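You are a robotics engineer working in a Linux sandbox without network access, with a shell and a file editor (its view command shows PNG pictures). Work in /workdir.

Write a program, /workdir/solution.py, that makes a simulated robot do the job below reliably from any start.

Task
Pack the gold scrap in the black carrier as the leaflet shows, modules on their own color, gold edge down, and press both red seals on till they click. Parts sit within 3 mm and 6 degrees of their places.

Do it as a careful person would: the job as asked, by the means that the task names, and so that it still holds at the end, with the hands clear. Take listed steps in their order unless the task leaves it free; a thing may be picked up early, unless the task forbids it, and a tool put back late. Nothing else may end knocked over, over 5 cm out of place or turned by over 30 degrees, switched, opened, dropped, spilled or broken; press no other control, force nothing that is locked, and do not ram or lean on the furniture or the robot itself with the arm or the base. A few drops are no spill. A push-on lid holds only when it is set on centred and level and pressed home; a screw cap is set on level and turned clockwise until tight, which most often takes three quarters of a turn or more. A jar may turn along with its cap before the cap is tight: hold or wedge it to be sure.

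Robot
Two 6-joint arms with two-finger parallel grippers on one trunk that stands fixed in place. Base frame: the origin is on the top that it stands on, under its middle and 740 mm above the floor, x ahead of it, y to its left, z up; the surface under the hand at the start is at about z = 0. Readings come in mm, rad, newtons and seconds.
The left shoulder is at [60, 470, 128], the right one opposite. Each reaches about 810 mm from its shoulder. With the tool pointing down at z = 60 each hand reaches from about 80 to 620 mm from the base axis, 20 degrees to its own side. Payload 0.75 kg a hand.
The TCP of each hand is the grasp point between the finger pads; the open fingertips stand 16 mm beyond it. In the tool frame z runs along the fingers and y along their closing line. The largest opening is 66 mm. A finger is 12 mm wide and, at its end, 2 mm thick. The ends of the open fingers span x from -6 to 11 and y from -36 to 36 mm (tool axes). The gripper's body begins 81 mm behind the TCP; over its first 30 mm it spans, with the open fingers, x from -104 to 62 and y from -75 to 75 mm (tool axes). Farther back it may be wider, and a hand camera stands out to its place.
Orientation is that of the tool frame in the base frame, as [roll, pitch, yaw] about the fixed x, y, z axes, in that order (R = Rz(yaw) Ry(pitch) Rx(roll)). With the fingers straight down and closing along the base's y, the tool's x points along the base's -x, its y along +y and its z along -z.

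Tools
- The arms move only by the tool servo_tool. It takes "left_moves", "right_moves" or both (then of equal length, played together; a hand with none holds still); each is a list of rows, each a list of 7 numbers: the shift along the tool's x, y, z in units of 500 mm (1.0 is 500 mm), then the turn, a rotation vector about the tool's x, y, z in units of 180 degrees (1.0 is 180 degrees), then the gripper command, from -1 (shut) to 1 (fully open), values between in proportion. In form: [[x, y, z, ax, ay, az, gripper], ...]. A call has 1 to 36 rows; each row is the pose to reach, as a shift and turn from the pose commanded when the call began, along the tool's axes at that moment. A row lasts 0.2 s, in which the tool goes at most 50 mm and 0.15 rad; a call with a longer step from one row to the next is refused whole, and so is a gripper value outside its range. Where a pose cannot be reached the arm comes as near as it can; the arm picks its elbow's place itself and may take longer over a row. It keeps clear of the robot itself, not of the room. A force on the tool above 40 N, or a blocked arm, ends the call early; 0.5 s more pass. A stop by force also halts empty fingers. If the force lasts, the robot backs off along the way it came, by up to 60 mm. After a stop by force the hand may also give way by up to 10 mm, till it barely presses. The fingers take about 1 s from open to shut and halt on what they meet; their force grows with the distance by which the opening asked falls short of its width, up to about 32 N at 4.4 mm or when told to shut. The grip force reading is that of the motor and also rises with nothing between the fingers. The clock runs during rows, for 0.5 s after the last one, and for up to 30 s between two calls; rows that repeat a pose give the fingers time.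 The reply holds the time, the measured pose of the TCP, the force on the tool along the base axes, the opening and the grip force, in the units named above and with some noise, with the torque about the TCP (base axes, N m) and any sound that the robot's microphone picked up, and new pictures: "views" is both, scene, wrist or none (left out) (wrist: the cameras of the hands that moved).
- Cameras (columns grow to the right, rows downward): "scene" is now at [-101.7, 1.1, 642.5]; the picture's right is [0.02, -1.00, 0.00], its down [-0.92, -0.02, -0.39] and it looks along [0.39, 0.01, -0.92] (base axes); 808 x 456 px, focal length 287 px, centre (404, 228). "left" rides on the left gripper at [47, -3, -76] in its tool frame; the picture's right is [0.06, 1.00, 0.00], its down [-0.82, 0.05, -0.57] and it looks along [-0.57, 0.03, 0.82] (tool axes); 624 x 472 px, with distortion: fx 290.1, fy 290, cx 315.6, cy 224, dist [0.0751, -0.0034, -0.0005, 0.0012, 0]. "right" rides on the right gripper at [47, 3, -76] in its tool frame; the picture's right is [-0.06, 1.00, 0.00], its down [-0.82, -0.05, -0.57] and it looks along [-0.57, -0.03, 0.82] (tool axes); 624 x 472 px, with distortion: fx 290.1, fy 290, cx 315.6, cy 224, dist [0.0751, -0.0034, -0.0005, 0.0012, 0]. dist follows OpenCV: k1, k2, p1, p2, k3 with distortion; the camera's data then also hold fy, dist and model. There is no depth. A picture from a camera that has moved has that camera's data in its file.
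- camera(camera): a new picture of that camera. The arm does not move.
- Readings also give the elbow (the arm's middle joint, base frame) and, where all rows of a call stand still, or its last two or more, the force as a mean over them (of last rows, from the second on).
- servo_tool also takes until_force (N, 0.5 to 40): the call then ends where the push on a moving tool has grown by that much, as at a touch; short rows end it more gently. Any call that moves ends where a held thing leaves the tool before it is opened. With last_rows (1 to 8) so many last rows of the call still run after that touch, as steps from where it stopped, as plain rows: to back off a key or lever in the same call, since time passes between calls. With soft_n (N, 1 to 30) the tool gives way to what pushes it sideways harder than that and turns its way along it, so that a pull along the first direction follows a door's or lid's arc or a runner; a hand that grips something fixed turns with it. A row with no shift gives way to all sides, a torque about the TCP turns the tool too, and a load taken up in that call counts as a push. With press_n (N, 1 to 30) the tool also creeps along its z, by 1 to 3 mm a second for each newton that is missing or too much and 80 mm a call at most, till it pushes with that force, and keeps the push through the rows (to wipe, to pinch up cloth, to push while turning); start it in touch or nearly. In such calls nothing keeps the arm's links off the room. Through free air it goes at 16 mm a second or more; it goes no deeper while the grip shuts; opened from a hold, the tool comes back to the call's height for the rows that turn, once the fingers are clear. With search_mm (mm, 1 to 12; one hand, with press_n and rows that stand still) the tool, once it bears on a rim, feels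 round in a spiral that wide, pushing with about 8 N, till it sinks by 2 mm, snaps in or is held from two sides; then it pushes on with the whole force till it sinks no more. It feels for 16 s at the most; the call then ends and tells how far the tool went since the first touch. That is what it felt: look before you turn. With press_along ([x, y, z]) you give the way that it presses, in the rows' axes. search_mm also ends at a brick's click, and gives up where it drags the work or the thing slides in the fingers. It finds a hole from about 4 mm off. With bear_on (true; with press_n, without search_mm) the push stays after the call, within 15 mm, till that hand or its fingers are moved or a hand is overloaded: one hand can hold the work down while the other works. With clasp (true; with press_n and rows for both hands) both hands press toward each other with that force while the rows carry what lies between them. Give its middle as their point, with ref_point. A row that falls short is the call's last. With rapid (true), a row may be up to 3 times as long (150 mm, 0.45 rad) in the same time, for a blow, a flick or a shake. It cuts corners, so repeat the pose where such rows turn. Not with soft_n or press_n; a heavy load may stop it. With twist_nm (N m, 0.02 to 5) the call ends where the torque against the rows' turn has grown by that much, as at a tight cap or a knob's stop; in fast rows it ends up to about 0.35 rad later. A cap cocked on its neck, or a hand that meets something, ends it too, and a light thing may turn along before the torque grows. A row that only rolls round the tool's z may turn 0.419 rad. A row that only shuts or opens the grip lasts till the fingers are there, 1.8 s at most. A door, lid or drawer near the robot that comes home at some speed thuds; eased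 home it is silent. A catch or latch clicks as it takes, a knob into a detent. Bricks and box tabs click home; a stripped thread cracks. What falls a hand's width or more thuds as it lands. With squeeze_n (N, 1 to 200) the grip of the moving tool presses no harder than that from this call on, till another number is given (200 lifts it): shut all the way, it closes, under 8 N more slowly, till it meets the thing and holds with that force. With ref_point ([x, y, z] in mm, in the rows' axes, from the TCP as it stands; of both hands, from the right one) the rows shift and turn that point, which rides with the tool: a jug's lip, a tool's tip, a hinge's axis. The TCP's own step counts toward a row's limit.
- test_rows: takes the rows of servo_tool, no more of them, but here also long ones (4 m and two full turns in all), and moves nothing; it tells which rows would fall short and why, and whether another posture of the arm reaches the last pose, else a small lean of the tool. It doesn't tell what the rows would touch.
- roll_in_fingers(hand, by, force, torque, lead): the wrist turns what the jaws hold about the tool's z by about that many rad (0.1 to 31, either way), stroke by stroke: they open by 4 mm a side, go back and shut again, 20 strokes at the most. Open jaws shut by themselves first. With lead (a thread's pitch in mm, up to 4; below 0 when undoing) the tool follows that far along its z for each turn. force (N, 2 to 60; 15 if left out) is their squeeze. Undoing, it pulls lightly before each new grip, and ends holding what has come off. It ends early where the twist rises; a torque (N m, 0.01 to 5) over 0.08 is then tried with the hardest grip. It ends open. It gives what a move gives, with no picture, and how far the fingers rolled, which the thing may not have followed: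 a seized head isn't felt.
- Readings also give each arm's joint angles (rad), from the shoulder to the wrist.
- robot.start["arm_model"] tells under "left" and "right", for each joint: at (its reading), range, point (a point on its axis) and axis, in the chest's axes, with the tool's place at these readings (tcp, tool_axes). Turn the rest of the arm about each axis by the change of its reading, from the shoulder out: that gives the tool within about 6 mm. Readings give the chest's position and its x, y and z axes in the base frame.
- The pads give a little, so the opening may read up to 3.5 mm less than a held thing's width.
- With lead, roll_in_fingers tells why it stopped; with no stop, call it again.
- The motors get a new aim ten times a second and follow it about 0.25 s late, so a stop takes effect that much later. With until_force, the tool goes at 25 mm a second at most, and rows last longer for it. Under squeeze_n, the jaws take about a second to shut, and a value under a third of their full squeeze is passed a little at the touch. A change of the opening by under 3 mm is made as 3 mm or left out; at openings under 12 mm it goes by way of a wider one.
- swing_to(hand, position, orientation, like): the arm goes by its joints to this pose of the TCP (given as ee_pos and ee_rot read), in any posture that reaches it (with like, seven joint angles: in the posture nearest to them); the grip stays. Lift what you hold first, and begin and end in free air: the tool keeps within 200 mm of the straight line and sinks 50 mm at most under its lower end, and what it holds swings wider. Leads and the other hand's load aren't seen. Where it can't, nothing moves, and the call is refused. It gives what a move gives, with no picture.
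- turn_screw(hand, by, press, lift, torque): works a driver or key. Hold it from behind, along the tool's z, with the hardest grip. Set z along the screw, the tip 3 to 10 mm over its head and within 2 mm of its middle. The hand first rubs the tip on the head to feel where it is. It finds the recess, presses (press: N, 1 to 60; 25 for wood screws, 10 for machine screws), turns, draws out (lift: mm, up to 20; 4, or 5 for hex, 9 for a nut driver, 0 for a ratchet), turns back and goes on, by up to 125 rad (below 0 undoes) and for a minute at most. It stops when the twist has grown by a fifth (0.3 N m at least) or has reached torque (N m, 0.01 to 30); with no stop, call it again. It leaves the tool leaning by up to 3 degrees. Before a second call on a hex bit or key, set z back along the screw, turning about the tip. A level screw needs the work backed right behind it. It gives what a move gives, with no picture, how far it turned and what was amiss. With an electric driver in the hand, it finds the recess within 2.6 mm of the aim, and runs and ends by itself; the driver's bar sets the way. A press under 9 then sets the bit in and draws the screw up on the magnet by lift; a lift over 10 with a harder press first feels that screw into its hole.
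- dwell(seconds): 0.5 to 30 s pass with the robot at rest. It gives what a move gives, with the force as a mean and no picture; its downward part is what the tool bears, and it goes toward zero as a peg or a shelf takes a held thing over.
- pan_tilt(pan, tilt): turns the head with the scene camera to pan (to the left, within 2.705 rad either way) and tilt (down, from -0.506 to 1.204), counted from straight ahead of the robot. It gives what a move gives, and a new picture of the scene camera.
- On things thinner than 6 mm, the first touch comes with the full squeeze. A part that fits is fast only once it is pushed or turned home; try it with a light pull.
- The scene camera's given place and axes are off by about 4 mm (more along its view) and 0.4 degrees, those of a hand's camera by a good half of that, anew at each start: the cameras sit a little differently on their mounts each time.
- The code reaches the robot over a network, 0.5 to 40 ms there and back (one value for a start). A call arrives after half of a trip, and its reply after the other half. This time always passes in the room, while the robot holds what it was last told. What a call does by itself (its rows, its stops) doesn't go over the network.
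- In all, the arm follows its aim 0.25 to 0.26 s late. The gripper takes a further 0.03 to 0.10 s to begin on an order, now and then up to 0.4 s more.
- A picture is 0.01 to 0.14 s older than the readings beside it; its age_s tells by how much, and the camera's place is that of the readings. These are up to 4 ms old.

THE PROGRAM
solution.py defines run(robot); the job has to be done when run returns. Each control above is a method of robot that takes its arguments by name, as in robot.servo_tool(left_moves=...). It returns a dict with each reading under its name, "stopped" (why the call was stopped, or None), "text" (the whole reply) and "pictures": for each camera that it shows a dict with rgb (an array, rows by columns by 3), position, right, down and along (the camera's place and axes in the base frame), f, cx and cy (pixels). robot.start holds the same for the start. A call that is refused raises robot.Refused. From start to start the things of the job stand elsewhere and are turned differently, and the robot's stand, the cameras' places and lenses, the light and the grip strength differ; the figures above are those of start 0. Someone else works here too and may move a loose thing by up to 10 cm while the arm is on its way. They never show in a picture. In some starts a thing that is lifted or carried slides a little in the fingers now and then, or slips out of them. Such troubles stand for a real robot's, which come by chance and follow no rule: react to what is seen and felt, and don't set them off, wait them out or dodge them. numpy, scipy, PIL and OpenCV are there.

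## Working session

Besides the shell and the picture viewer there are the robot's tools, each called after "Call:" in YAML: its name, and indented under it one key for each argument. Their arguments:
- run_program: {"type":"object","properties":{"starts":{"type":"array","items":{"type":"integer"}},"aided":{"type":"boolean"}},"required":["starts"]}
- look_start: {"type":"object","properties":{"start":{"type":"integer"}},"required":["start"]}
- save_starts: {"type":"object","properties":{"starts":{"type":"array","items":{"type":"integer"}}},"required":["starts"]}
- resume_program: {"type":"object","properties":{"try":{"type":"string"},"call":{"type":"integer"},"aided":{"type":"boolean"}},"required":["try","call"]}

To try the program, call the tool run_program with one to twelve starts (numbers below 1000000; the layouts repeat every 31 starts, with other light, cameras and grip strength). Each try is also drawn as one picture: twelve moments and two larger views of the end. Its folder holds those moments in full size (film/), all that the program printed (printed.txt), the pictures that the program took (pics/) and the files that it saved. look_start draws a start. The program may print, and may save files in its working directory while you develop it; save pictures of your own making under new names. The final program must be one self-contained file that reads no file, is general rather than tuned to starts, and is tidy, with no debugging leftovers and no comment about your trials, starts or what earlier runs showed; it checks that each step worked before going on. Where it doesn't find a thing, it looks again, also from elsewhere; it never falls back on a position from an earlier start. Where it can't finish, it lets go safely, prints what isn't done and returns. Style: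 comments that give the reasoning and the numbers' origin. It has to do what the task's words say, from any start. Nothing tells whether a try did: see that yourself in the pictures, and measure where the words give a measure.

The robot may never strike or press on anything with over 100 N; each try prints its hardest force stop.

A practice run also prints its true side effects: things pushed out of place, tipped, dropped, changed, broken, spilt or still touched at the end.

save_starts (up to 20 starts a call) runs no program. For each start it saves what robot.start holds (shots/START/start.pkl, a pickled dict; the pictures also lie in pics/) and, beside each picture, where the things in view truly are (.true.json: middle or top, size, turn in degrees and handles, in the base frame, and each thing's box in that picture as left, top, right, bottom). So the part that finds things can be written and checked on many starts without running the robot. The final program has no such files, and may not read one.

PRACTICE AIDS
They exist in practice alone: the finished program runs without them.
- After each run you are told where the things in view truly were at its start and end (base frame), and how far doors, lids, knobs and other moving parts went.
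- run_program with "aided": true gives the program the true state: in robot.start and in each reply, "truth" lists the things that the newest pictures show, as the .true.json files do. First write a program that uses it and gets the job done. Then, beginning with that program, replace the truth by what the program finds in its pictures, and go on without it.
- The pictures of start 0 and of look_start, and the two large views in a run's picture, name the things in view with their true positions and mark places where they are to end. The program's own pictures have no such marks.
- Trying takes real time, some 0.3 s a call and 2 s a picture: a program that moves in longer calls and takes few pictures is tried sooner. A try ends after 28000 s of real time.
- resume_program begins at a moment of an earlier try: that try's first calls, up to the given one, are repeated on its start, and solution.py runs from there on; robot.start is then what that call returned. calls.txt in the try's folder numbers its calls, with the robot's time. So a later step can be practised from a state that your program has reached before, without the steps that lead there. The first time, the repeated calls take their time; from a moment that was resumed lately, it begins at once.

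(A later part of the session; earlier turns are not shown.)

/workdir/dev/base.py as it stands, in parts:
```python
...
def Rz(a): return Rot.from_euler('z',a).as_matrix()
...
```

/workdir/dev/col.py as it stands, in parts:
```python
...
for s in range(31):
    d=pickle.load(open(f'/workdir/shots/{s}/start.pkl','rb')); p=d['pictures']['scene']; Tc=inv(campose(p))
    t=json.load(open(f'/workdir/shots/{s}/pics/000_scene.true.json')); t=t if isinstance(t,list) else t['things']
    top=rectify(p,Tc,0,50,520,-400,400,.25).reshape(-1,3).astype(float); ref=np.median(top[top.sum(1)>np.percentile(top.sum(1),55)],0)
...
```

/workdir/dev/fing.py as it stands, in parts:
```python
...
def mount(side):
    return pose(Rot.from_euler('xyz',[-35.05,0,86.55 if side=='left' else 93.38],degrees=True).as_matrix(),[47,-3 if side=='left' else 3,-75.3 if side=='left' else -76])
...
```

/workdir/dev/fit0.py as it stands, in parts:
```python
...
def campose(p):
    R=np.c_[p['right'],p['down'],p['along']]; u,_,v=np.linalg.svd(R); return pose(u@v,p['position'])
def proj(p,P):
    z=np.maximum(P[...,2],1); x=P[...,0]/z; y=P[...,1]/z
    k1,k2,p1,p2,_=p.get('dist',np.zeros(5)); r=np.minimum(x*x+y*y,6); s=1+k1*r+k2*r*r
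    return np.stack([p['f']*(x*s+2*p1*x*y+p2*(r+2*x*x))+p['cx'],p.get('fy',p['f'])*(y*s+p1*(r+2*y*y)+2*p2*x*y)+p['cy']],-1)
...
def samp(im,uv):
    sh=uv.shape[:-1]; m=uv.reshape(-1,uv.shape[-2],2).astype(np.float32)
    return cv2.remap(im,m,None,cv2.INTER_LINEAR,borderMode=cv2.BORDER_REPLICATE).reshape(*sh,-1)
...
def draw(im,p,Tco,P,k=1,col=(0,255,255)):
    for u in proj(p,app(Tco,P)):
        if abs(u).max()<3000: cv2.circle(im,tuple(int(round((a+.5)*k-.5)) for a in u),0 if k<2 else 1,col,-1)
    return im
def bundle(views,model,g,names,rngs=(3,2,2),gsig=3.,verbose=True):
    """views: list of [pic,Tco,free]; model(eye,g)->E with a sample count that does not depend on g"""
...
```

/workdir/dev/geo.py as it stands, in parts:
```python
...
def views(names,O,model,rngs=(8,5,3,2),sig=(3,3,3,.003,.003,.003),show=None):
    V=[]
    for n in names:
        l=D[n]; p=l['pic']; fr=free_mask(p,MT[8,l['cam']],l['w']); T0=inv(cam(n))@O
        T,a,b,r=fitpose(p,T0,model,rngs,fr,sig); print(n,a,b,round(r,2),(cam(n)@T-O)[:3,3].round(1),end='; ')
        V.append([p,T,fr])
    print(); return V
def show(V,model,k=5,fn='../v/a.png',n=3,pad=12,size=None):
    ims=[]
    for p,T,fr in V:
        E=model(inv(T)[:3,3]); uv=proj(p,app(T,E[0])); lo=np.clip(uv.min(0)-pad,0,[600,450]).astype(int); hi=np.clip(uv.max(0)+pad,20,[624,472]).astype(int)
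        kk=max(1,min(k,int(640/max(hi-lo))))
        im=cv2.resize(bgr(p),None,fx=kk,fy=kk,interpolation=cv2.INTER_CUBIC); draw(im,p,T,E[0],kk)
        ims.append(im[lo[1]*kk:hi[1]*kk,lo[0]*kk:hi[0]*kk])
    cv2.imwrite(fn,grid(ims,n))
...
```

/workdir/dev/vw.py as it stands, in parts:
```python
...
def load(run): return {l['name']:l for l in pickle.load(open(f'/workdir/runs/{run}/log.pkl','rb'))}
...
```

View /workdir/v/a.png

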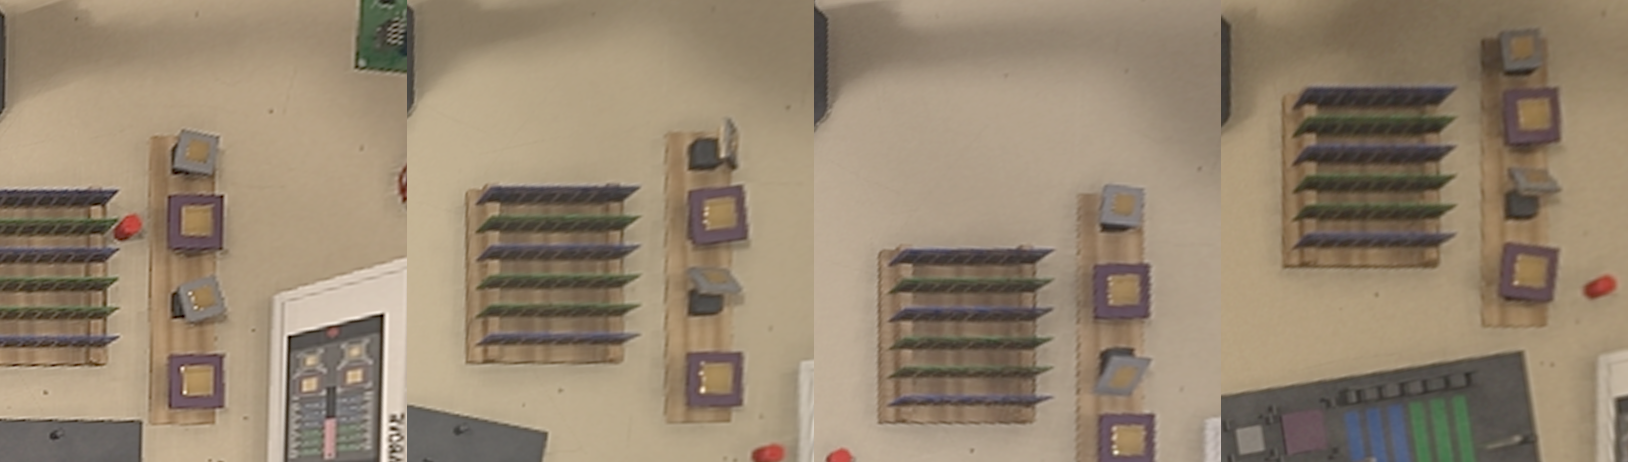

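```bash
mkdir -p /workdir/src; cd /workdir/src; cat > s1_math.py <<'E'
"""Pack the gold scrap: modules, chips, keeper bar, lid and seals, in the leaflet's order.

The arms' readings are off by millimetres and degrees while the seats leave
about 1 mm of play, so nothing is placed by the readings alone.  Edge models of
the things are fitted to every picture, and one Kalman filter estimates both
where the things are and how far each joint's reading is off.

Units are mm, rad and N.  A pose is a 4x4 matrix.
"""
import cv2
import numpy as np
from scipy.ndimage import gaussian_filter1d, maximum_filter
from scipy.spatial.transform import Rotation

# ----------------------------------------------------------------------------
# Poses
# ----------------------------------------------------------------------------
EYE = np.eye(4)
DEG = np.pi / 180


def pose(rot=EYE[:3, :3], pos=(0, 0, 0)):
    T = np.eye(4)
    T[:3, :3], T[:3, 3] = rot, pos
    return T


def shift(x=0.0, y=0.0, z=0.0):
    return pose(pos=(x, y, z))


def turn(axis, angle):
    """A turn about the x (0), y (1) or z (2) axis."""
    T = np.eye(4)
    i, j = (axis + 1) % 3, (axis + 2) % 3
    T[i, i] = T[j, j] = np.cos(angle)
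    T[j, i] = np.sin(angle)
    T[i, j] = -T[j, i]
    return T


def inv(T):
    return pose(T[:3, :3].T, -T[:3, :3].T @ T[:3, 3])


def apply(T, points):
    return np.asarray(points, float) @ T[:3, :3].T + T[:3, 3]


def rotvec(T):
    return Rotation.from_matrix(T[:3, :3]).as_rotvec()


def nudged(T, d):
    """T shifted by d[:3] and turned by d[3:] about its own origin, both in its parent's axes."""
    return pose(cv2.Rodrigues(np.array(d[3:], float))[0] @ T[:3, :3], T[:3, 3] + d[:3])


def gap(A, B):
    """The nudge that takes B to A."""
    return np.r_[A[:3, 3] - B[:3, 3], cv2.Rodrigues(A[:3, :3] @ B[:3, :3].T)[0].ravel()]


def raised(T, height):
    return shift(z=height) @ T


def norm(v):
    return np.linalg.norm(v, axis=-1)


def unit(v):
    return v / (norm(v)[..., None] + 1e-12)


# ----------------------------------------------------------------------------
# Arm kinematics (link lengths and joint ranges as robot.start["arm_model"] gives them)
# ----------------------------------------------------------------------------
DOWN = turn(1, np.pi)               # fingers down, hand camera on the robot's side
UPPER_ARM = np.array([60.0, 0, 300])
FOREARM, HAND = 300.0, 199.74
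JOINT_MIN = np.array([-3.0, -1.75, 0.45, -3.0, 0.25, -3.0])  # elbow and wrist are kept off
JOINT_MAX = np.array([3.0, 1.18, 3.05, 3.0, 2.15, 3.0])      # their singular, straight poses


def forward(shoulder, q):
    upper = turn(2, q[0]) @ turn(1, q[1])
    fore = upper @ shift(*UPPER_ARM) @ turn(1, q[2]) @ shift(z=FOREARM)
    return shift(*shoulder) @ fore @ turn(2, q[3]) @ turn(1, q[4]) @ turn(2, q[5]) @ shift(z=HAND)


def inverse(shoulder, T):
    """Elbow-up joint angles for a tool pose; out of reach, those of the stretched arm."""
    wrist = T[:3, 3] - T[:3, 2] * HAND - shoulder
    upper, bend = norm(UPPER_ARM), np.arctan2(UPPER_ARM[0], UPPER_ARM[2])
    elbow = np.arccos(np.clip((wrist @ wrist - upper ** 2 - FOREARM ** 2) / (2 * upper * FOREARM), -1, 1))
    q0 = np.arctan2(wrist[1], wrist[0])
    q1 = (np.arctan2(norm(wrist[:2]), wrist[2]) - bend
          - np.arctan2(FOREARM * np.sin(elbow), upper + FOREARM * np.cos(elbow)))
    q2 = elbow + bend
    M = (turn(2, q0) @ turn(1, q1 + q2))[:3, :3].T @ T[:3, :3]
    return np.array([q0, q1, q2, np.arctan2(M[1, 2], M[0, 2]), np.arccos(np.clip(M[2, 2], -1, 1)),
                     np.arctan2(M[2, 1], -M[2, 0])])


E
cat > s2_shapes.py <<'E'
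# ----------------------------------------------------------------------------
# What the things look like (sizes measured in close-up pictures)
# ----------------------------------------------------------------------------
# A tint weighs log(R), log(G), log(B) so that it falls across a thing's edge, from inside to
# outside.  Weights that sum to zero do not respond to shading or to shadows.
DARK = np.array([-1, -1, -1]) / 3
LIGHT = -DARK
GREEN = np.array([-0.8, 1.0, -0.2])
BLUE = np.array([-0.8, -0.2, 1.0])
PURPLE = np.array([0.8, -1.4, 0.6])
GOLD = np.array([0.7, 0.3, -1.0])
GREY = np.array([-0.5, 0.2, 0.9])
PINK = np.array([0.8, -1.0, 0.2])
RED = np.array([1.0, -1.0, 0.0])


def rectangle(x, y, half_x, half_y):
    return np.array([x, y]) + np.array([[1, -1], [1, 1], [-1, 1], [-1, -1]]) * [half_x, half_y]


def circle(x, y, radius, sides=24):
    a = 2 * np.pi * np.arange(sides) / sides
    return np.array([x, y]) + radius / np.cos(np.pi / sides) ** 0.5 * np.c_[np.cos(a), np.sin(a)]


def rounded(z0, z1, radius, bottom=True):
    """The (inset, height) profile of a side whose edges are rounded off."""
    a = np.linspace(0, np.pi / 2, 4)
    low = [(radius * (1 - s), z0 + radius * (1 - c)) for s, c in zip(np.sin(a), np.cos(a))]
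    high = [(radius * (1 - c), z1 - radius * (1 - s)) for s, c in zip(np.sin(a), np.cos(a))]
    return (low if bottom else [(0, z0)]) + high


class Shape:
    """Solid boxes, which hide and obstruct, and sample points along the edges that show."""

    def __init__(self, colour=None, anchor=(0, 0, 0), blob=0):
        self.colour, self.anchor, self.blob = colour, np.array(anchor, float), blob
        self.boxes = np.zeros((0, 6))      # middle and half size
        self.samples = np.zeros((0, 19))   # point, tangent, both faces' normals, outward, tint, line
        self.lines = 0

    def box(self, x, y, half_x, half_y, z0, z1):
        self.boxes = np.vstack([self.boxes, [x, y, (z0 + z1) / 2, half_x, half_y, (z1 - z0) / 2]])

    def edge(self, a, b, normal_1, normal_2, out, tint, step, frame=EYE):
        """An edge shows where just one of its two faces is turned to the camera."""
        a, b = np.array(a, float), np.array(b, float)
        count = max(1, int(round(norm(b - a) / step)))
        points = a + ((np.arange(count) + 1) / (count + 1))[:, None] * (b - a)
        axes = np.array([unit(b - a), normal_1, normal_2, unit(np.array(out, float))]) @ frame[:3, :3].T
        rest = np.tile(np.r_[axes.ravel(), tint, self.lines], (count, 1))
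        self.samples = np.vstack([self.samples, np.c_[apply(frame, points), rest]])

    def prism(self, corners, profile, tint, step=3.0, frame=EYE):
        """The outline of a convex body; with a profile of one point, of a flat patch."""
        profile = np.array(profile, float)
        rise = np.diff(profile, axis=0)
        slopes = np.vstack([[0, -1], unit(np.c_[rise[:, 1], rise[:, 0]]), [0, 1]])
        along = unit(np.roll(corners, -1, 0) - corners)
        sides = np.c_[along[:, 1], -along[:, 0]]
        for i, side in enumerate(sides):
            a, b = corners[i], corners[(i + 1) % len(corners)]
            for (inset, z), below, above in zip(profile, slopes, slopes[1:]):
                n1, n2 = np.r_[side * below[0], below[1]], np.r_[side * above[0], above[1]]
                self.edge(np.r_[a - inset * side, z], np.r_[b - inset * side, z], n1, n2,
                          n1 + n2 + 1e-3 * np.r_[side, 0], tint, step, frame)
            if profile[-1, 1] - profile[0, 1] > 6 and (len(corners) > 4 or len(profile) == 2):
                n1, n2 = np.r_[sides[i - 1], 0], np.r_[side, 0]
                self.edge(np.r_[a, profile[0, 1]], np.r_[a, profile[-1, 1]], n1, n2, n1 + n2, tint, step, frame)
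            self.lines += len(corners) == 4 or i % 6 == 5

    def patch(self, corners, z, tint, step=3.0, frame=EYE):
        self.prism(corners, [(0, z)], tint, step, frame)

    def surface(self, step=5.0):
        """Points all over the solid boxes, for clearance checks."""
        parts = []
        for box in self.boxes:
            axes = [np.linspace(-1, 1, int(np.ceil(2 * h / step)) + 1) for h in box[3:]]
            grid = np.stack(np.meshgrid(*axes), -1).reshape(-1, 3)
            parts.append(box[:3] + grid[abs(grid).max(1) == 1] * box[3:])
        return np.vstack(parts)


# The carrier's frame: the origin under its middle, x toward the chips.
FLOOR = 8.0
SLOT_X = -100.0 + 20 * np.arange(6)     # three green stripes, then three blue ones
SLOT_TOP, SLOT_END = 26.0, 67.5
PAD_X = {"large chip": 48.0, "small chip": 99.0}
PAD_Y, PAD_TOP, GUIDE_TOP = 38.0, 13.45, 20.0
CHIP_HALF = {"large chip": 24.5, "small chip": 17.5}
BAR_X, HOLE_X, POST_TOP = -50.0, 63.0, 52.0
STUD_X, STUD_TOP = 152.0, 24.5
MODULE_HALF, MODULE_HEIGHT = 66.6, 30.0
PINS, PLATE_TOP = 3.3, 7.1              # heights on a chip
BAR_HEIGHT, SEAL_HEIGHT, SEAL_RADIUS = 15.6, 16.6, 8.6
LID_TOP, HANDLE_TOP, TAB_TOP = 56.0, 74.0, 4.0


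# Each shape's colour, used to seed searches, is (log R/G, log B/G, log brightness) less the table's.
def carrier_shape():
    s = Shape((-0.10, 0.21, -0.76), (0, 0, FLOOR), 160)
    s.box(0, 0, 168, 84, 0, FLOOR)
    s.prism(rectangle(0, 0, 168, 84), rounded(0, FLOOR, 2.0), DARK, 6)
    for i, x in enumerate(SLOT_X):
        s.patch(rectangle(x, 0, 6.05, 50), FLOOR, GREEN if i < 3 else BLUE, 4)
    for side in (-1, 1):
        s.box(-50, side * 63.5, 62, 7.5, FLOOR, SLOT_TOP)
        s.box(BAR_X + side * HOLE_X, 0, 3, 3, FLOOR, POST_TOP)
        s.box(side * STUD_X, 0, 4, 4, FLOOR, STUD_TOP)
        for kind, tint in (("large chip", PURPLE), ("small chip", LIGHT)):
            x, half = PAD_X[kind], CHIP_HALF[kind]
            s.box(x, side * PAD_Y, half - 6, half - 6, FLOOR, PAD_TOP)
            s.patch(rectangle(x, side * PAD_Y, half - 6, half - 6), PAD_TOP, tint)
            for cx, cy in rectangle(x, side * PAD_Y, half - 1.25, half - 1.25):
                s.box(cx, cy, 4.75, 4.75, FLOOR, GUIDE_TOP)
    return s


def module_shape(tint, colour):
    s = Shape(colour, (0, 0, MODULE_HEIGHT), 14)
    s.box(0, 0, MODULE_HALF, 0.65, 0, MODULE_HEIGHT)
    s.box(0, 0, MODULE_HALF - 4, 1.9, 6, 21)
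    s.patch(rectangle(0, 0, MODULE_HALF, 0.65), MODULE_HEIGHT, tint, 4)
    for end in (-1, 1):
        x, out = end * MODULE_HALF, (end, 0, 0)
        for side in (-1, 1):
            s.edge((x, side * 0.65, 5), (x, side * 0.65, MODULE_HEIGHT), out, (0, side, 0), (end, side, 0), tint, 3)
        s.lines += 1
    return s


def chip_shape(half, tint):
    s = Shape((0.13, -0.29, -0.40), (0, 0, 8), 0.9 * half)
    s.box(0, 0, half, half, PINS, PLATE_TOP)
    s.box(0, 0, half - 2, half - 2, 0, PINS)
    s.prism(rectangle(0, 0, half, half), [(0, PINS), (0, PLATE_TOP)], tint)
    s.prism(rectangle(0, 0, 0.547 * half, 0.547 * half), [(0, PLATE_TOP), (0, 8)], GOLD, 2.5)
    return s


def bar_shape():
    s = Shape((0.52, 0.34, -0.40), (0, 0, BAR_HEIGHT), 40)
    s.box(0, 0, 70, 8, 0, BAR_HEIGHT)
    s.prism(rectangle(0, 0, 70, 7.9), [(0, 0), (0, BAR_HEIGHT)], PINK)
    for side in (-1, 1):
        s.patch(circle(side * HOLE_X, 0, 3.75, 12), BAR_HEIGHT, DARK)
    return s


def lid_shape():
    s = Shape((-0.07, 0.18, -1.0), (0, 0, HANDLE_TOP), 30)
    s.box(0, 0, 130, 79, 0, LID_TOP)
    s.box(0, 0, 34, 9, LID_TOP, HANDLE_TOP)
    s.prism(rectangle(0, 0, 34, 9), rounded(LID_TOP, HANDLE_TOP, 2.0), DARK)
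    for side in (-1, 1):
        s.box(side * 148, 0, 18, 16, 0, TAB_TOP)
        s.prism(rectangle(side * 148, 0, 18, 16), [(0, 0), (0, TAB_TOP)], DARK)
    return s


def seal_shape():
    s = Shape((1.13, 0.07, -0.74), (0, 0, 0.7 * SEAL_HEIGHT), 14)
    s.box(0, 0, SEAL_RADIUS - 1, SEAL_RADIUS - 1, 0, SEAL_HEIGHT)
    s.prism(circle(0, 0, SEAL_RADIUS), [(0, 0), (0, SEAL_HEIGHT)], RED, 2.5)
    return s


SHAPES = {"carrier": carrier_shape(),
          "green module": module_shape(GREEN, (-0.55, -0.20, -0.9)),
          "blue module": module_shape(BLUE, (-0.35, 0.55, -0.8)),
          "large chip": chip_shape(CHIP_HALF["large chip"], PURPLE),
          "small chip": chip_shape(CHIP_HALF["small chip"], GREY),
          "bar": bar_shape(), "lid": lid_shape(), "seal": seal_shape()}


E
cd ../dev; cat > m2.py <<'E'
import fit0,numpy as np
from fit0 import samp
from scipy.ndimage import gaussian_filter1d
def measure(p,uv,n,W,rng,half=1):
    if 'f32' not in p: p['f32']=p['rgb'].astype(np.float32)
    s=np.arange(-rng-4,rng+4.01,0.5); t=np.c_[-n[:,1],n[:,0]]
    pr=sum(samp(p['f32'],uv[:,None]+s[None,:,None]*n[:,None]+a*t[:,None]) for a in (-1.3,0,1.3))/3
    sm=gaussian_filter1d(pr,1.5,axis=1)
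    f=(np.log(sm+8)*W[:,None]).sum(-1); fall=f[:,5:-11]-f[:,11:-5]
    k=fall.argmax(1)+8; i=np.arange(len(k)); st=fall.max(1)
    C=sm[i,k-4]-sm[i,k+4]
    d=-(gaussian_filter1d(pr,1.6,axis=1,order=1)*C[:,None]).sum(-1)
    win=k[:,None]+np.arange(-3,4); k=win[i,d[i[:,None],win].argmax(1)]
    a,b,c=d[i,k-1],d[i,k],d[i,k+1]
    return s[k]+0.5*np.clip(0.5*(a-c)/np.minimum(a-2*b+c,-1e-6),-1,1),st*((b>=a)&(b>=c))*25
fit0.measure=measure
E
cat > geo3.py <<'E'
import m2
from geo2 import *
import types
S=types.ModuleType('S'); exec(open('../src/s1_math.py').read()+open('../src/s2_shapes.py').read(),S.__dict__)
def mk(build,g0):
    def model(eye,g=g0):
        s=S.Shape(); build(s,g); a=s.samples
        key=tuple(np.round(eye,6))
        if model.key!=key: e=eye-a[:,:3]; model.sel=((a[:,6:9]*e).sum(1)>0)!=((a[:,9:12]*e).sum(1)>0); model.key=key
        a=a[model.sel]; return [a[:,:3],a[:,3:6],a[:,12:15],a[:,15:18],a[:,18]]
    model.key=None
    return model
if __name__=='__main__':
  g=dict(r=8.6,z1=16.6)
  model=mk(lambda s,g:s.prism(S.circle(0,0,g['r']),[(0,0),(0,g['z1'])],S.RED,2.5),g)
  V=views(['bar3','bar4','bar1','bar2'],pose(np.eye(3),[451,4,0]),model,(8,5,3,2),sig=(4,4,4,.002,.002,.002))
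  g=dict(hx=34,hy=9,z0=56,z1=74,t0=130,t1=166,ty=16,tz=4,rr=2)
  def b(s,g):
    s.prism(S.rectangle(0,0,g['hx'],g['hy']),S.rounded(g['z0'],g['z1'],g['rr']),S.DARK,2.6)
    for side in (-1,1): s.prism(S.rectangle(side*(g['t0']+g['t1'])/2,0,(g['t1']-g['t0'])/2,g['ty']),[(0,0),(0,g['tz'])],S.DARK,3.1)
  model=mk(b,g)
  V=views([f'lid{i}' for i in range(10)],pose(Rz(np.radians(-169)),[330,382,0]),model,(10,8,5,3,2),sig=(3,3,3,.005,.005,.02))
  g=bundle(V,model,g,['hx','hy','z0','t0','ty','tz','rr']); g=bundle(V,model,g,['hx','hy','z0','t0','ty','tz','rr'])
  ims=[]
  for i,box in ((3,(270,185,350,325)),(4,(260,235,380,290)),(7,(285,160,355,220)),(8,(275,180,350,240)),(0,(280,25,345,100))):
    p,T,fr=V[i]; k=4; im=cv2.resize(bgr(p),None,fx=k,fy=k,interpolation=cv2.INTER_CUBIC); draw(im,p,T,model(inv(T)[:3,3],g)[0],k); ims.append(im[box[1]*k:box[3]*k,box[0]*k:box[2]*k])
  cv2.imwrite('../v/a.png',np.hstack([ims[0],grid(ims[1:],2)[:560] if 0 else cv2.copyMakeBorder(grid(ims[1:],2),0,0,0,0,0)[:560]]))
E
python3 geo3.py
```

```text
bar3 37 38 0.15 [-0.4 -0.7 -1.6]; bar4 38 38 0.19 [-0.8 -1.  -1.3]; bar1 38 38 0.14 [-1.  -0.3 -1.8]; bar2 38 38 0.12 [-0.7 -0.7 -1.5]; 
lid0 142 154 0.19 [ 1.1  2.7 -1.2]; lid1 60 66 0.08 [ 0.   2.2 -1.7]; lid2 66 66 0.09 [ 0.5 -1.8 -0. ]; lid3 84 110 0.26 [-0.2  0.9 -2. ]; lid4 66 66 0.21 [ 1.4 -2.4 -0.7]; lid5 16 44 0.13 [-0.4  0.4 -0.5]; lid6 34 44 0.19 [ 0.6 -0.1 -0.9]; lid7 102 154 0.21 [ 1.3  1.3 -1.5]; lid8 43 44 0.25 [ 0.2  1.5 -1.4]; lid9 34 44 0.1 [-0.1  1.1 -1.9]; 
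hx=34.64(0.13) hy=8.89(0.04) z0=54.50(0.42) t0=130.19(0.20) ty=16.19(0.07) tz=3.48(0.29) rr=2.83(0.44)
median r [0.08, 0.08, 0.07, 0.1, 0.06, 0.07, 0.11, 0.08, 0.08, 0.05]
hx=34.63(0.13) hy=8.89(0.04) z0=54.43(0.42) t0=130.19(0.20) ty=16.19(0.07) tz=3.45(0.30) rr=2.89(0.44)
median r [0.08, 0.06, 0.07, 0.1, 0.06, 0.05, 0.12, 0.09, 0.08, 0.04]
```

View /workdir/v/a.png

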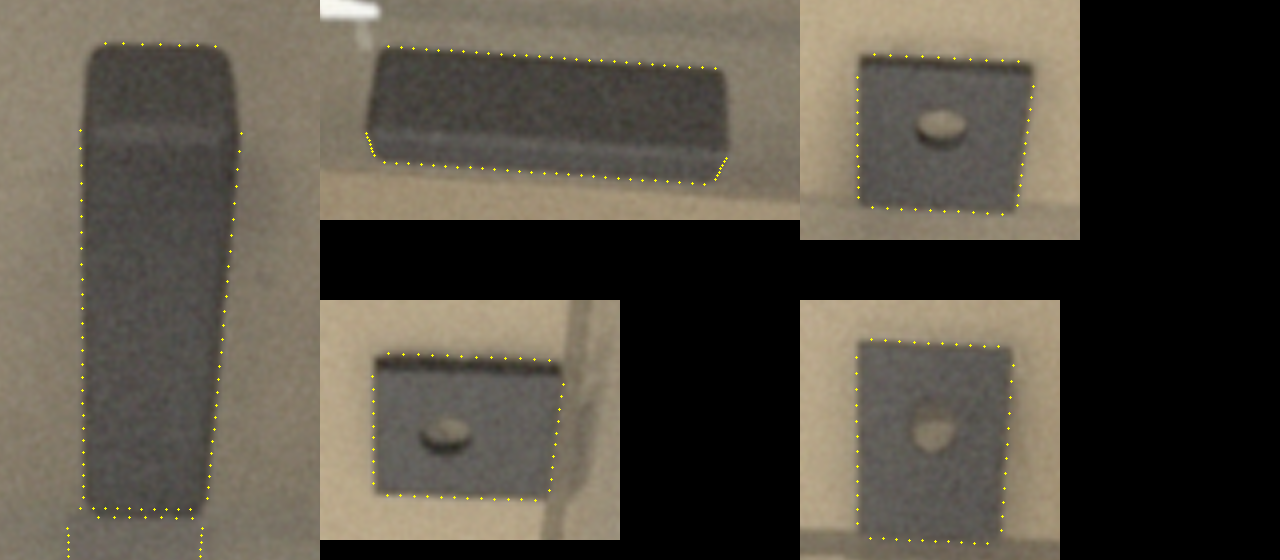

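```bash
cd /workdir/src; python3 - <<'E'
s=open('s2_shapes.py').read()
s=s.replace("""    s.box(0, 0, 34, 9, LID_TOP, HANDLE_TOP)
    s.prism(rectangle(0, 0, 34, 9), rounded(LID_TOP, HANDLE_TOP, 2.0), DARK)""","""    s.box(0, 0, 35, 9, LID_TOP, HANDLE_TOP)
    s.prism(rectangle(0, 0, 34.7, 8.9), rounded(LID_TOP - 1.5, HANDLE_TOP, 3.0), DARK)""")
s=s.replace("rectangle(side * 148, 0, 18, 16), [(0, 0)","rectangle(side * 148, 0, 18, 16.1), [(0, 0)")
s=s.replace('''SHAPES = {''','''def leaflet_shape():
    """A board that leans back; the origin is the middle of its front edge on the table."""
    s = Shape((-0.06, 0.13, 0.06), (15, 0, 30), 50)
    for z in range(0, 265, 15):
        front = (z + 5) * np.tan(LEAFLET_LEAN)
        s.box((front + 195) / 2, 0, (195 - front) / 2, 211, z, z + 15)
    face = turn(1, LEAFLET_LEAN - np.pi / 2)
    for side in (-1, 1):
        s.edge((0, side * 210, 0), (160, side * 210, 0), (0, 0, 1), (0, 0, -1), (0, side, 0), WHITE, 5, face)
        s.lines += 1
    s.edge((0, -210, 0), (0, 210, 0), (0, 0, 1), (0, 0, -1), (-1, 0, 0), WHITE, 10, face)
    return s


# One finger's outline as the hand camera sees it, in the tool frame with y from the finger's pad.
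FINGER = np.array([[18.29, 24.11, -34.79], [7.95, 2.0, 16.0], [7.95, -0.05, 16.0], [-1.7, -0.1, 16.0],
                   [-28.52, 7.43, -57.33]])
TIP = np.array([3.0, 0, 16])            # the middle between the fingertips
OPEN = 66.0


def fingers_shape():
    """The open fingers' sharp edges: they tell how the hand camera really sits on its mount."""
    s = Shape()
    for side in (-1, 1):
        for a, b, out in (((16.8, 20.96, -27.5), (8.77, 3.72, 12.5), (1, 0, 1)),
                          ((7.9, -0.01, 16.0), (2.6, -0.08, 15.95), (0, -1, 0)),
                          ((-3.64, 0.46, 10.5), (-25.95, 6.71, -50.3), (0, -1, 0))):
            a, b = (np.array([a, b]) + (0, OPEN / 2, 0)) * (1, side, 1)
            s.edge(a, b, (0, 0, 1), (0, 0, -1), np.multiply(out, (1, side, 1)), DARK, norm(b - a) / 20)
            s.lines += 1
    return s


SHAPES = {''').replace('''"seal": seal_shape()}''','''"seal": seal_shape(),
          "leaflet": leaflet_shape(), "fingers": fingers_shape()}''')
s=s.replace("RED = np.array([1.0, -1.0, 0.0])","RED = np.array([1.0, -1.0, 0.0])\nWHITE = np.array([-0.4, 0.0, 1.2])")
s=s.replace("TAB_TOP = 56.0, 74.0, 4.0","TAB_TOP = 56.0, 74.0, 4.0\nLEAFLET_LEAN = 25 * DEG")
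open('s2_shapes.py','w').write(s)
E
cat > s3_vision.py <<'E'
# ----------------------------------------------------------------------------
# Estimation
# ----------------------------------------------------------------------------
# Standard deviations of a pose: x, y, z, then turns about x, y, z.
RESTING = np.array([6, 6, 0.2, 0.002, 0.002, 0.08])     # on a level support, place roughly known
PROPPED = np.array([6, 6, 6, 0.2, 0.2, 0.2])            # may lie askew
FIXED = np.full(6, 1e-4)


class Filter:
    """One Gaussian over all unknowns, which come in blocks of six."""

    def __init__(self):
        self.x, self.P = np.zeros(0), np.zeros((0, 0))

    def add(self, sigma):
        block = np.arange(6) + len(self.x)
        self.x, self.P = np.pad(self.x, (0, 6)), np.pad(self.P, (0, 6))
        self.loosen(block, sigma)
        return block

    def loosen(self, block, sigma):
        self.P[block, block] += np.square(sigma)

    def forget(self, block, sigma, keep=0.0):
        self.x[block] *= keep
        self.P[block] *= keep
        self.P[:, block] *= keep
        self.loosen(block, np.multiply(sigma, np.sqrt(1 - keep ** 2)))

    def accept(self, fit):
        prior = self.P[np.ix_(fit.active, fit.active)]
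        gain = np.linalg.solve(prior, self.P[fit.active]).T
        self.x = self.x + gain @ (fit.x - self.x)[fit.active]
        self.P = self.P - gain @ (prior - fit.covariance) @ gain.T
        self.P = (self.P + self.P.T) / 2


class Thing:
    """Something with a shape, on the table or riding on a parent (an arm or the carrier)."""

    def __init__(self, kalman, kind, T, sigma=RESTING, parent=None):
        self.kalman, self.kind, self.shape = kalman, kind, SHAPES[kind]
        self.block = kalman.add(sigma)
        self.base, self.parent = T, parent
        self.seat = None                # its pose in the carrier, once it is packed

    def put(self, T, sigma, parent=None):
        self.base, self.parent = T, parent
        self.kalman.forget(self.block, sigma)

    def local(self, x=None):
        return nudged(self.base, (self.kalman.x if x is None else x)[self.block])

    def world(self, x=None):
        return self.local(x) if self.parent is None else self.parent.world(x) @ self.local(x)

    def unknowns(self):
        return self.block if self.parent is None else np.r_[self.block, self.parent.unknowns()]


def hidden(points, eye, boxes, grow):
    """Which points have one of the boxes between them and the eye."""
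    ray = eye - points
    ray[abs(ray) < 1e-9] = 1e-9
    half = boxes[:, 3:] + grow
    a = (boxes[:, :3] - half - points[:, None]) / ray[:, None]
    b = (boxes[:, :3] + half - points[:, None]) / ray[:, None]
    enter, leave = np.minimum(a, b).max(2), np.maximum(a, b).min(2)
    return ((enter < leave) & (leave * norm(ray)[:, None] > 3) & (enter < 1)).any(1)


class View:
    """A picture, and the camera's pose as a function of the unknowns."""

    def __init__(self, picture, placed, unknowns):
        self.rgb = picture["rgb"].astype(np.float32)
        self.focal = np.array([picture["f"], picture.get("fy", picture["f"])])
        self.centre = np.array([picture["cx"], picture["cy"]])
        self.dist = picture.get("dist", np.zeros(5))
        self.world, self.unknowns = placed, unknowns
        self.free = np.ones(self.rgb.shape[:2], np.uint8)

    def project(self, points):
        xy = points[..., :2] / np.maximum(points[..., 2:], 1)
        x, y = xy[..., 0], xy[..., 1]
        k1, k2, p1, p2 = self.dist[:4]
        r = np.minimum(x * x + y * y, 6)
        skew = np.stack([2 * p1 * x * y + p2 * (r + 2 * x * x), p1 * (r + 2 * y * y) + 2 * p2 * x * y], -1)
        return (xy * (1 + k1 * r + k2 * r * r)[..., None] + skew) * self.focal + self.centre

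    def sample(self, image, uv, border=cv2.BORDER_REPLICATE):
        return cv2.remap(image, np.clip(uv, -1e4, 1e4).astype(np.float32), None, cv2.INTER_LINEAR, borderMode=border)

    def mask_fingers(self, mount, width):
        for side in (-1, 1):
            outline = np.vstack([np.linspace(a, b, 12) for a, b in zip(FINGER, FINGER[1:])])
            outline = np.vstack([[27, 60, -44], [27, 14, -44], outline])
            uv = self.project(apply(inv(mount), (outline + (0, width / 2, 0)) * (1, side, 1)))
            far = self.centre[0] + side * 700
            polygon = np.vstack([[far, uv[0, 1]], uv, [uv[-1, 0], 700], [far, 700]])
            cv2.fillPoly(self.free, [np.round(polygon).astype(np.int32)], 0)
        self.free = cv2.erode(self.free, np.ones((7, 7), np.uint8))

    def outline(self, shape, X, others=(), masked=True):
        """The edge samples that should show at pose X in the camera's frame; pixels; outward normals."""
        rows = shape.samples
        eye = inv(X)[:3, 3]
        back = eye - rows[:, :3]
        rows = rows[((rows[:, 6:9] * back).sum(1) > 0) != ((rows[:, 9:12] * back).sum(1) > 0)]
        points = apply(X, rows[:, :3])
        uv = self.project(points)
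        size = np.array(self.free.shape[::-1])
        keep = (points[:, 2] > 20) & (uv > 3).all(1) & (uv < size - 4).all(1)
        if masked:
            pixel = np.clip(np.round(uv).astype(int), 0, size - 1)
            keep &= self.free[pixel[:, 1], pixel[:, 0]] > 0
        if keep.any() and len(shape.boxes):
            keep[keep] = ~hidden(rows[keep, :3], eye, shape.boxes, -0.4)
        for Y, boxes in others:
            if keep.any():
                keep[keep] = ~hidden(apply(inv(Y), points[keep]), inv(Y)[:3, 3], boxes, 0.6)
        rows, uv = rows[keep], uv[keep]
        along = unit(self.project(apply(X, rows[:, :3] + 0.05 * rows[:, 3:6])) - uv)
        normal = np.c_[along[:, 1], -along[:, 0]]
        out = self.project(apply(X, rows[:, :3] + 0.05 * rows[:, 12:15])) - uv
        return rows, uv, normal * np.sign((out * normal).sum(1))[:, None]

    def edges(self, uv, normal, tint, reach):
        """How far along each normal the tint falls most, in pixels, and by how much it falls."""
        steps = np.arange(-reach - 4, reach + 4.1, 0.5)
        line = uv[:, None] + steps[:, None] * normal[:, None]
        along = np.c_[-normal[:, 1], normal[:, 0]][:, None]
        profile = sum(self.sample(self.rgb, line + d * along) for d in (-1.3, 0, 1.3)) / 3
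        smooth = gaussian_filter1d(profile, 1.5, axis=1)
        level = (np.log(smooth + 8) * tint[:, None]).sum(2)
        fall = np.minimum(level[:, 5:-11] - level[:, 11:-5], 1.0) * (1 - 0.3 * (steps[8:-8] / reach) ** 2)
        i, k = np.arange(len(uv)), fall.argmax(1) + 8
        # The logarithm would pull a blurred edge to its darker side, so the fine place comes
        # from the plain colour difference between the two sides.
        contrast = smooth[i, k - 4] - smooth[i, k + 4]
        slope = -(gaussian_filter1d(profile, 1.6, axis=1, order=1) * contrast[:, None]).sum(2)
        near = k[:, None] + np.arange(-3, 4)
        k = near[i, slope[i[:, None], near].argmax(1)]
        a, b, c = slope[i, k - 1], slope[i, k], slope[i, k + 1]
        fine = np.clip(0.5 * (a - c) / np.minimum(a - 2 * b + c, -1e-6), -1, 1)
        return steps[k] + 0.5 * fine, fall.max(1) * ((b >= a) & (b >= c))

    def from_above(self, middle, radius, cell):
        """The picture laid out on the level plane through middle: log colours, validity, points."""
        span = np.arange(-int(radius / cell), int(radius / cell) + 1) * cell
        grid = middle + np.stack([*np.meshgrid(span, span), np.zeros((len(span),) * 2)], -1)
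        points = apply(inv(self.world()), grid)
        uv = self.project(points)
        blur = 0.5 * cell * self.focal[0] / norm(middle - self.world()[:3, 3])
        colours = self.sample(cv2.GaussianBlur(self.rgb, (0, 0), max(blur, 0.5)), uv)
        valid = (self.sample(self.free, uv, cv2.BORDER_CONSTANT) > 0) & (points[..., 2] > 20)
        return np.log(colours + 8), valid, grid


class Fit:
    """The unknowns that best explain one picture's edges, given what the filter knew before."""

    def __init__(self, kalman, view, things, around, guess=None, reaches=(5, 3, 2)):
        self.view, self.x = view, kalman.x.copy()
        self.active = np.unique(np.concatenate([view.unknowns] + [t.unknowns() for t in things]))
        self.prior_x = kalman.x[self.active]
        self.prior = np.linalg.inv(kalman.P[np.ix_(self.active, self.active)])
        if guess is not None:           # begin where a search has put the first thing
            rows, uv, normal = view.outline(things[0].shape, inv(view.world()) @ guess)
            self.solve({things[0]: (rows, uv, normal)}, 1000)
        self.expected = {}
        for reach in reaches:
            found = {thing: self.measure(thing, around, reach) for thing in things}
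            misses = self.solve(found, reach)
        self.hits = {thing: int((abs(miss) < 0.9).sum()) for thing, miss in misses.items()}
        self.found, self.misses = found, misses
        moved = self.x[self.active] - self.prior_x
        self.surprise = np.sqrt(moved @ self.prior @ moved)

    def share(self, thing):
        """How much of the outline that should show was found; a scrap of outline counts less."""
        return self.hits[thing] / (self.expected[thing] + 3)

    def relative(self, thing, x):
        return inv(self.view.world(x)) @ thing.world(x)

    def measure(self, thing, around, reach):
        others = [(self.relative(t, self.x), t.shape.boxes) for t in around if t is not thing]
        rows, uv, normal = self.view.outline(thing.shape, self.relative(thing, self.x), others,
                                             masked=thing.kind != "fingers")
        self.expected[thing] = len(rows)
        if len(rows) == 0:
            return rows, uv, normal
        offset, fall = self.view.edges(uv, normal, rows[:, 15:18], reach)
        clear = fall > 0.06             # about three times the grain of a dim picture
        return rows[clear], (uv + offset[:, None] * normal)[clear], normal[clear]

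    def solve(self, found, reach):
        steps = np.eye(len(self.x))[self.active] * 1e-5
        chain = {}
        for thing in found:
            X = self.relative(thing, self.x)
            used = np.isin(self.active, np.r_[self.view.unknowns, thing.unknowns()])
            chain[thing] = np.array([gap(self.relative(thing, self.x + d), X) * 1e5 if use else np.zeros(6)
                                     for d, use in zip(steps, used)]).T
        for tighter in (2, 3, 4, 4):
            hessian, slope, misses = self.prior.copy(), self.prior @ (self.x[self.active] - self.prior_x), {}
            for thing, (rows, uv, normal) in found.items():
                X = self.relative(thing, self.x)
                points = apply(X, rows[:, :3])
                miss = ((self.view.project(points) - uv) * normal).sum(1)
                by_point = np.stack([((self.view.project(points + d) - uv) * normal).sum(1) - miss
                                     for d in np.eye(3) * 1e-3], 1) * 1e3
                jacobian = np.c_[by_point, np.cross(points - X[:3, 3], by_point)] @ chain[thing]
                # Grain is 0.3 px a sample; light and blur shift a whole line by some 0.15 px.
                line = rows[:, 18].astype(int)
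                variance = 0.3 ** 2 + 0.15 ** 2 * np.bincount(line, minlength=1)[line]
                weight = 1 / (1 + (miss * tighter / (1.5 * reach)) ** 2) ** 2 / variance
                hessian += jacobian.T @ (jacobian * weight[:, None])
                slope += jacobian.T @ (weight * miss)
                misses[thing] = miss
            self.x[self.active] -= np.linalg.solve(hessian, slope)
        self.covariance = np.linalg.inv(hessian)
        return misses


def seeds(view, shape, height, middle, radius, around, count):
    """Where, on the level plane at this height, the shape's colour is densest."""
    cell = 2.0
    logs, valid, grid = view.from_above(np.r_[middle[:2], height], radius, cell)
    if valid.sum() < 500:
        return []
    colours = np.stack([logs[..., 0] - logs[..., 1], logs[..., 2] - logs[..., 1], logs.mean(2)], -1)
    table = colours[valid]
    table = table[table[:, 2] >= np.median(table[:, 2])]    # the table is bright,
    table = table[table[:, 1] <= np.median(table[:, 1])]    # and yellower than paper or the lid
    off = (colours - np.median(table, 0) - shape.colour) / shape.spread
    size = max(3, int(shape.blob / cell))
    density = cv2.GaussianBlur(np.exp(-0.5 * (off ** 2).sum(2)) * valid, (0, 0), size / 3.5)
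    peaks = (density == maximum_filter(density, size)) & (density > 0.08)
    points = grid[peaks][np.argsort(-density[peaks])]
    points = points[(points[:, 0] > TABLE_X[0]) & (points[:, 0] < TABLE_X[1]) & (abs(points[:, 1]) < TABLE_Y)]
    eye = view.world()[:3, 3]
    for thing in around:
        back = inv(thing.world())
        points = points[~hidden(apply(back, points), apply(back, eye), thing.shape.boxes, -1.0)]
    return points[:count]


def match(view, shape, seed, turns, radius):
    """Slide the shape's outline, in each of these orientations, round a seed: best (score, pose)."""
    camera = view.world()
    eye = camera[:3, 3]
    cell = max(norm(seed - eye) / view.focal[0], shape.extent / 60)
    reach = int(radius / cell)
    logs, valid, _ = view.from_above(seed, radius + 1.7 * shape.extent + 8 * cell, cell)
    middle, levels, best = len(valid) // 2, {}, (-1.0, None)

    def window(image, at):
        return image[at[1] - reach:at[1] + reach + 1, at[0] - reach:at[0] + reach + 1]

    def lay(points):
        return (eye + (points - eye) * ((seed[2] - eye[2]) / (points[:, 2] - eye[2]))[:, None] - seed)[:, :2] / cell

    for rotation in turns:
        T = shift(*seed) @ rotation @ shift(*-shape.anchor)
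        rows, _, _ = view.outline(shape, inv(camera) @ T, masked=False)
        rows = rows[::len(rows) // 90 + 1]
        at = lay(apply(T, rows[:, :3]))
        along = unit(lay(apply(T, rows[:, :3] + 0.05 * rows[:, 3:6])) - at)
        normal = np.c_[along[:, 1], -along[:, 0]]
        normal *= np.sign(((lay(apply(T, rows[:, :3] + 0.05 * rows[:, 12:15])) - at) * normal).sum(1))[:, None]
        ends = np.round(np.stack([at - shape.inside * normal, at + 1.8 * normal], 1)).astype(int) + middle
        score = np.zeros((2 * reach + 1,) * 2, np.float32)
        for (inner, outer), tint in zip(np.clip(ends, reach, 2 * middle - reach), rows[:, 15:18]):
            key = tint.tobytes()
            if key not in levels:
                levels[key] = np.where(valid, logs @ tint.astype(np.float32), np.nan) / shape.contrast
            fall = window(levels[key], inner) - window(levels[key], outer)
            score += np.fmin(np.fmax(fall, 0), 1)           # what the fingers hide counts nothing
        row, column = np.unravel_index(score.argmax(), score.shape)
        if score.max() / (len(rows) + 3) > best[0]:
            best = (score.max() / (len(rows) + 3), shift((column - reach) * cell, (row - reach) * cell) @ T)
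    return best


E
python3 - <<'E'
s=open('s2_shapes.py').read()
s=s.replace('''    def __init__(self, colour=None, anchor=(0, 0, 0), blob=0):
        self.colour, self.anchor, self.blob = colour, np.array(anchor, float), blob
''','''    def __init__(self, colour=None, anchor=(0, 0, 0), blob=0, extent=0, spread=0.1, contrast=0.3, inside=1.4):
        # For searches: a patch of this colour, about blob wide, lies at the anchor; the outline
        # reaches extent from there and stands out by contrast, sampled so many pixels inside.
        self.colour, self.anchor, self.blob, self.extent = colour, np.array(anchor, float), blob, extent
        self.spread, self.contrast, self.inside = np.array([spread, spread, 0.3]), contrast, inside
''')
s=s.replace("(0, 0, FLOOR), 160)","(0, 0, FLOOR), 200, 190, 0.06)")
s=s.replace("(0, 0, MODULE_HEIGHT), 14)","(0, 0, MODULE_HEIGHT), 18, 67, 0.22, 0.4, 0.6)")
s=s.replace("(0, 0, 8), 0.9 * half)","(0, 0, 8), half, 1.4 * half, 0.08, 0.2)")
s=s.replace("(0, 0, BAR_HEIGHT), 40)","(0, 0, BAR_HEIGHT), 100, 70, 0.2)")
s=s.replace("(0, 0, HANDLE_TOP), 30)","(0, 0, HANDLE_TOP), 40, 170)")
s=s.replace("0.7 * SEAL_HEIGHT), 14)","0.7 * SEAL_HEIGHT), 20, 15, 0.3, 0.7)")
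s=s.replace("(15, 0, 30), 50)","(15, 0, 30), 120, 230, 0.05, 0.15)")
s=s.replace("LEAFLET_LEAN = 25 * DEG","LEAFLET_LEAN = 25 * DEG\nTABLE_X, TABLE_Y = (-80, 720), 720      # as far as either arm can work")
s=s.replace("s.box(0, 0, 70, 8, 0, BAR_HEIGHT)","s.box(0, 0, 70, 7.9, 0, BAR_HEIGHT)")
open('s2_shapes.py','w').write(s)
E
cd ../dev; cat > leaf.py <<'E'
import m2
from geo3 import *; import json
g=dict(y0=96.5,lean=25,hw=210,z0=0)
def b(s,g):
    face=S.shift(-g['y0'],0,g['z0'])@S.turn(1,np.radians(g['lean'])-np.pi/2)
    for side in (-1,1): s.edge((0,side*g['hw'],0),(280,side*g['hw'],0),(0,0,1),(0,0,-1),(0,side,0),S.WHITE,10,face)
    s.edge((0,-200,0),(0,200,0),(0,0,1),(0,0,-1),(-1,0,0),S.WHITE,10,face)
    s.edge((297,-200,0),(297,200,0),(0,0,1),(0,0,-1),(1,0,0),S.WHITE,10,face)
model=mk(b,g); ims=[]
for s in (4,6,29,30):
    d=pickle.load(open(f'/workdir/shots/{s}/start.pkl','rb')); p=d['pictures']['scene']
    o=[o for o in json.load(open(f'/workdir/shots/{s}/pics/000_scene.true.json'))['things'] if 'leaflet' in o['name']][0]
    T=inv(campose(p))@pose(Rz(np.radians(o['yaw']+90)),[*o['centre'][:2],0])
    im=cv2.resize(bgr(p,1),None,fx=2,fy=2); E=model(inv(T)[:3,3],g); draw(im,p,T,E[0],2); u=(proj(p,app(T,E[0])).mean(0)*2).astype(int); ims.append(im[:420,u[0]-240:u[0]+240])
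cv2.imwrite('../v/a.png',grid(ims,4))
E
python3 leaf.py
```

```text
Traceback (most recent call last):
  File "/workdir/dev/leaf.py", line 12, in <module>
    o=[o for o in json.load(open(f'/workdir/shots/{s}/pics/000_scene.true.json'))['things'] if 'leaflet' in o['name']][0]
      ~~~~~~~~~~~~~~~~~~~~~~~~~~~~~~~~~~~~~~~~~~~~~~~~~~~~~~~~~~~~~~~~~~~~~~~~~~~~~~~~~~~~~~~~~~~~~~~~~~~~~~~~~~~~~~~~^^^
IndexError: list index out of range
```

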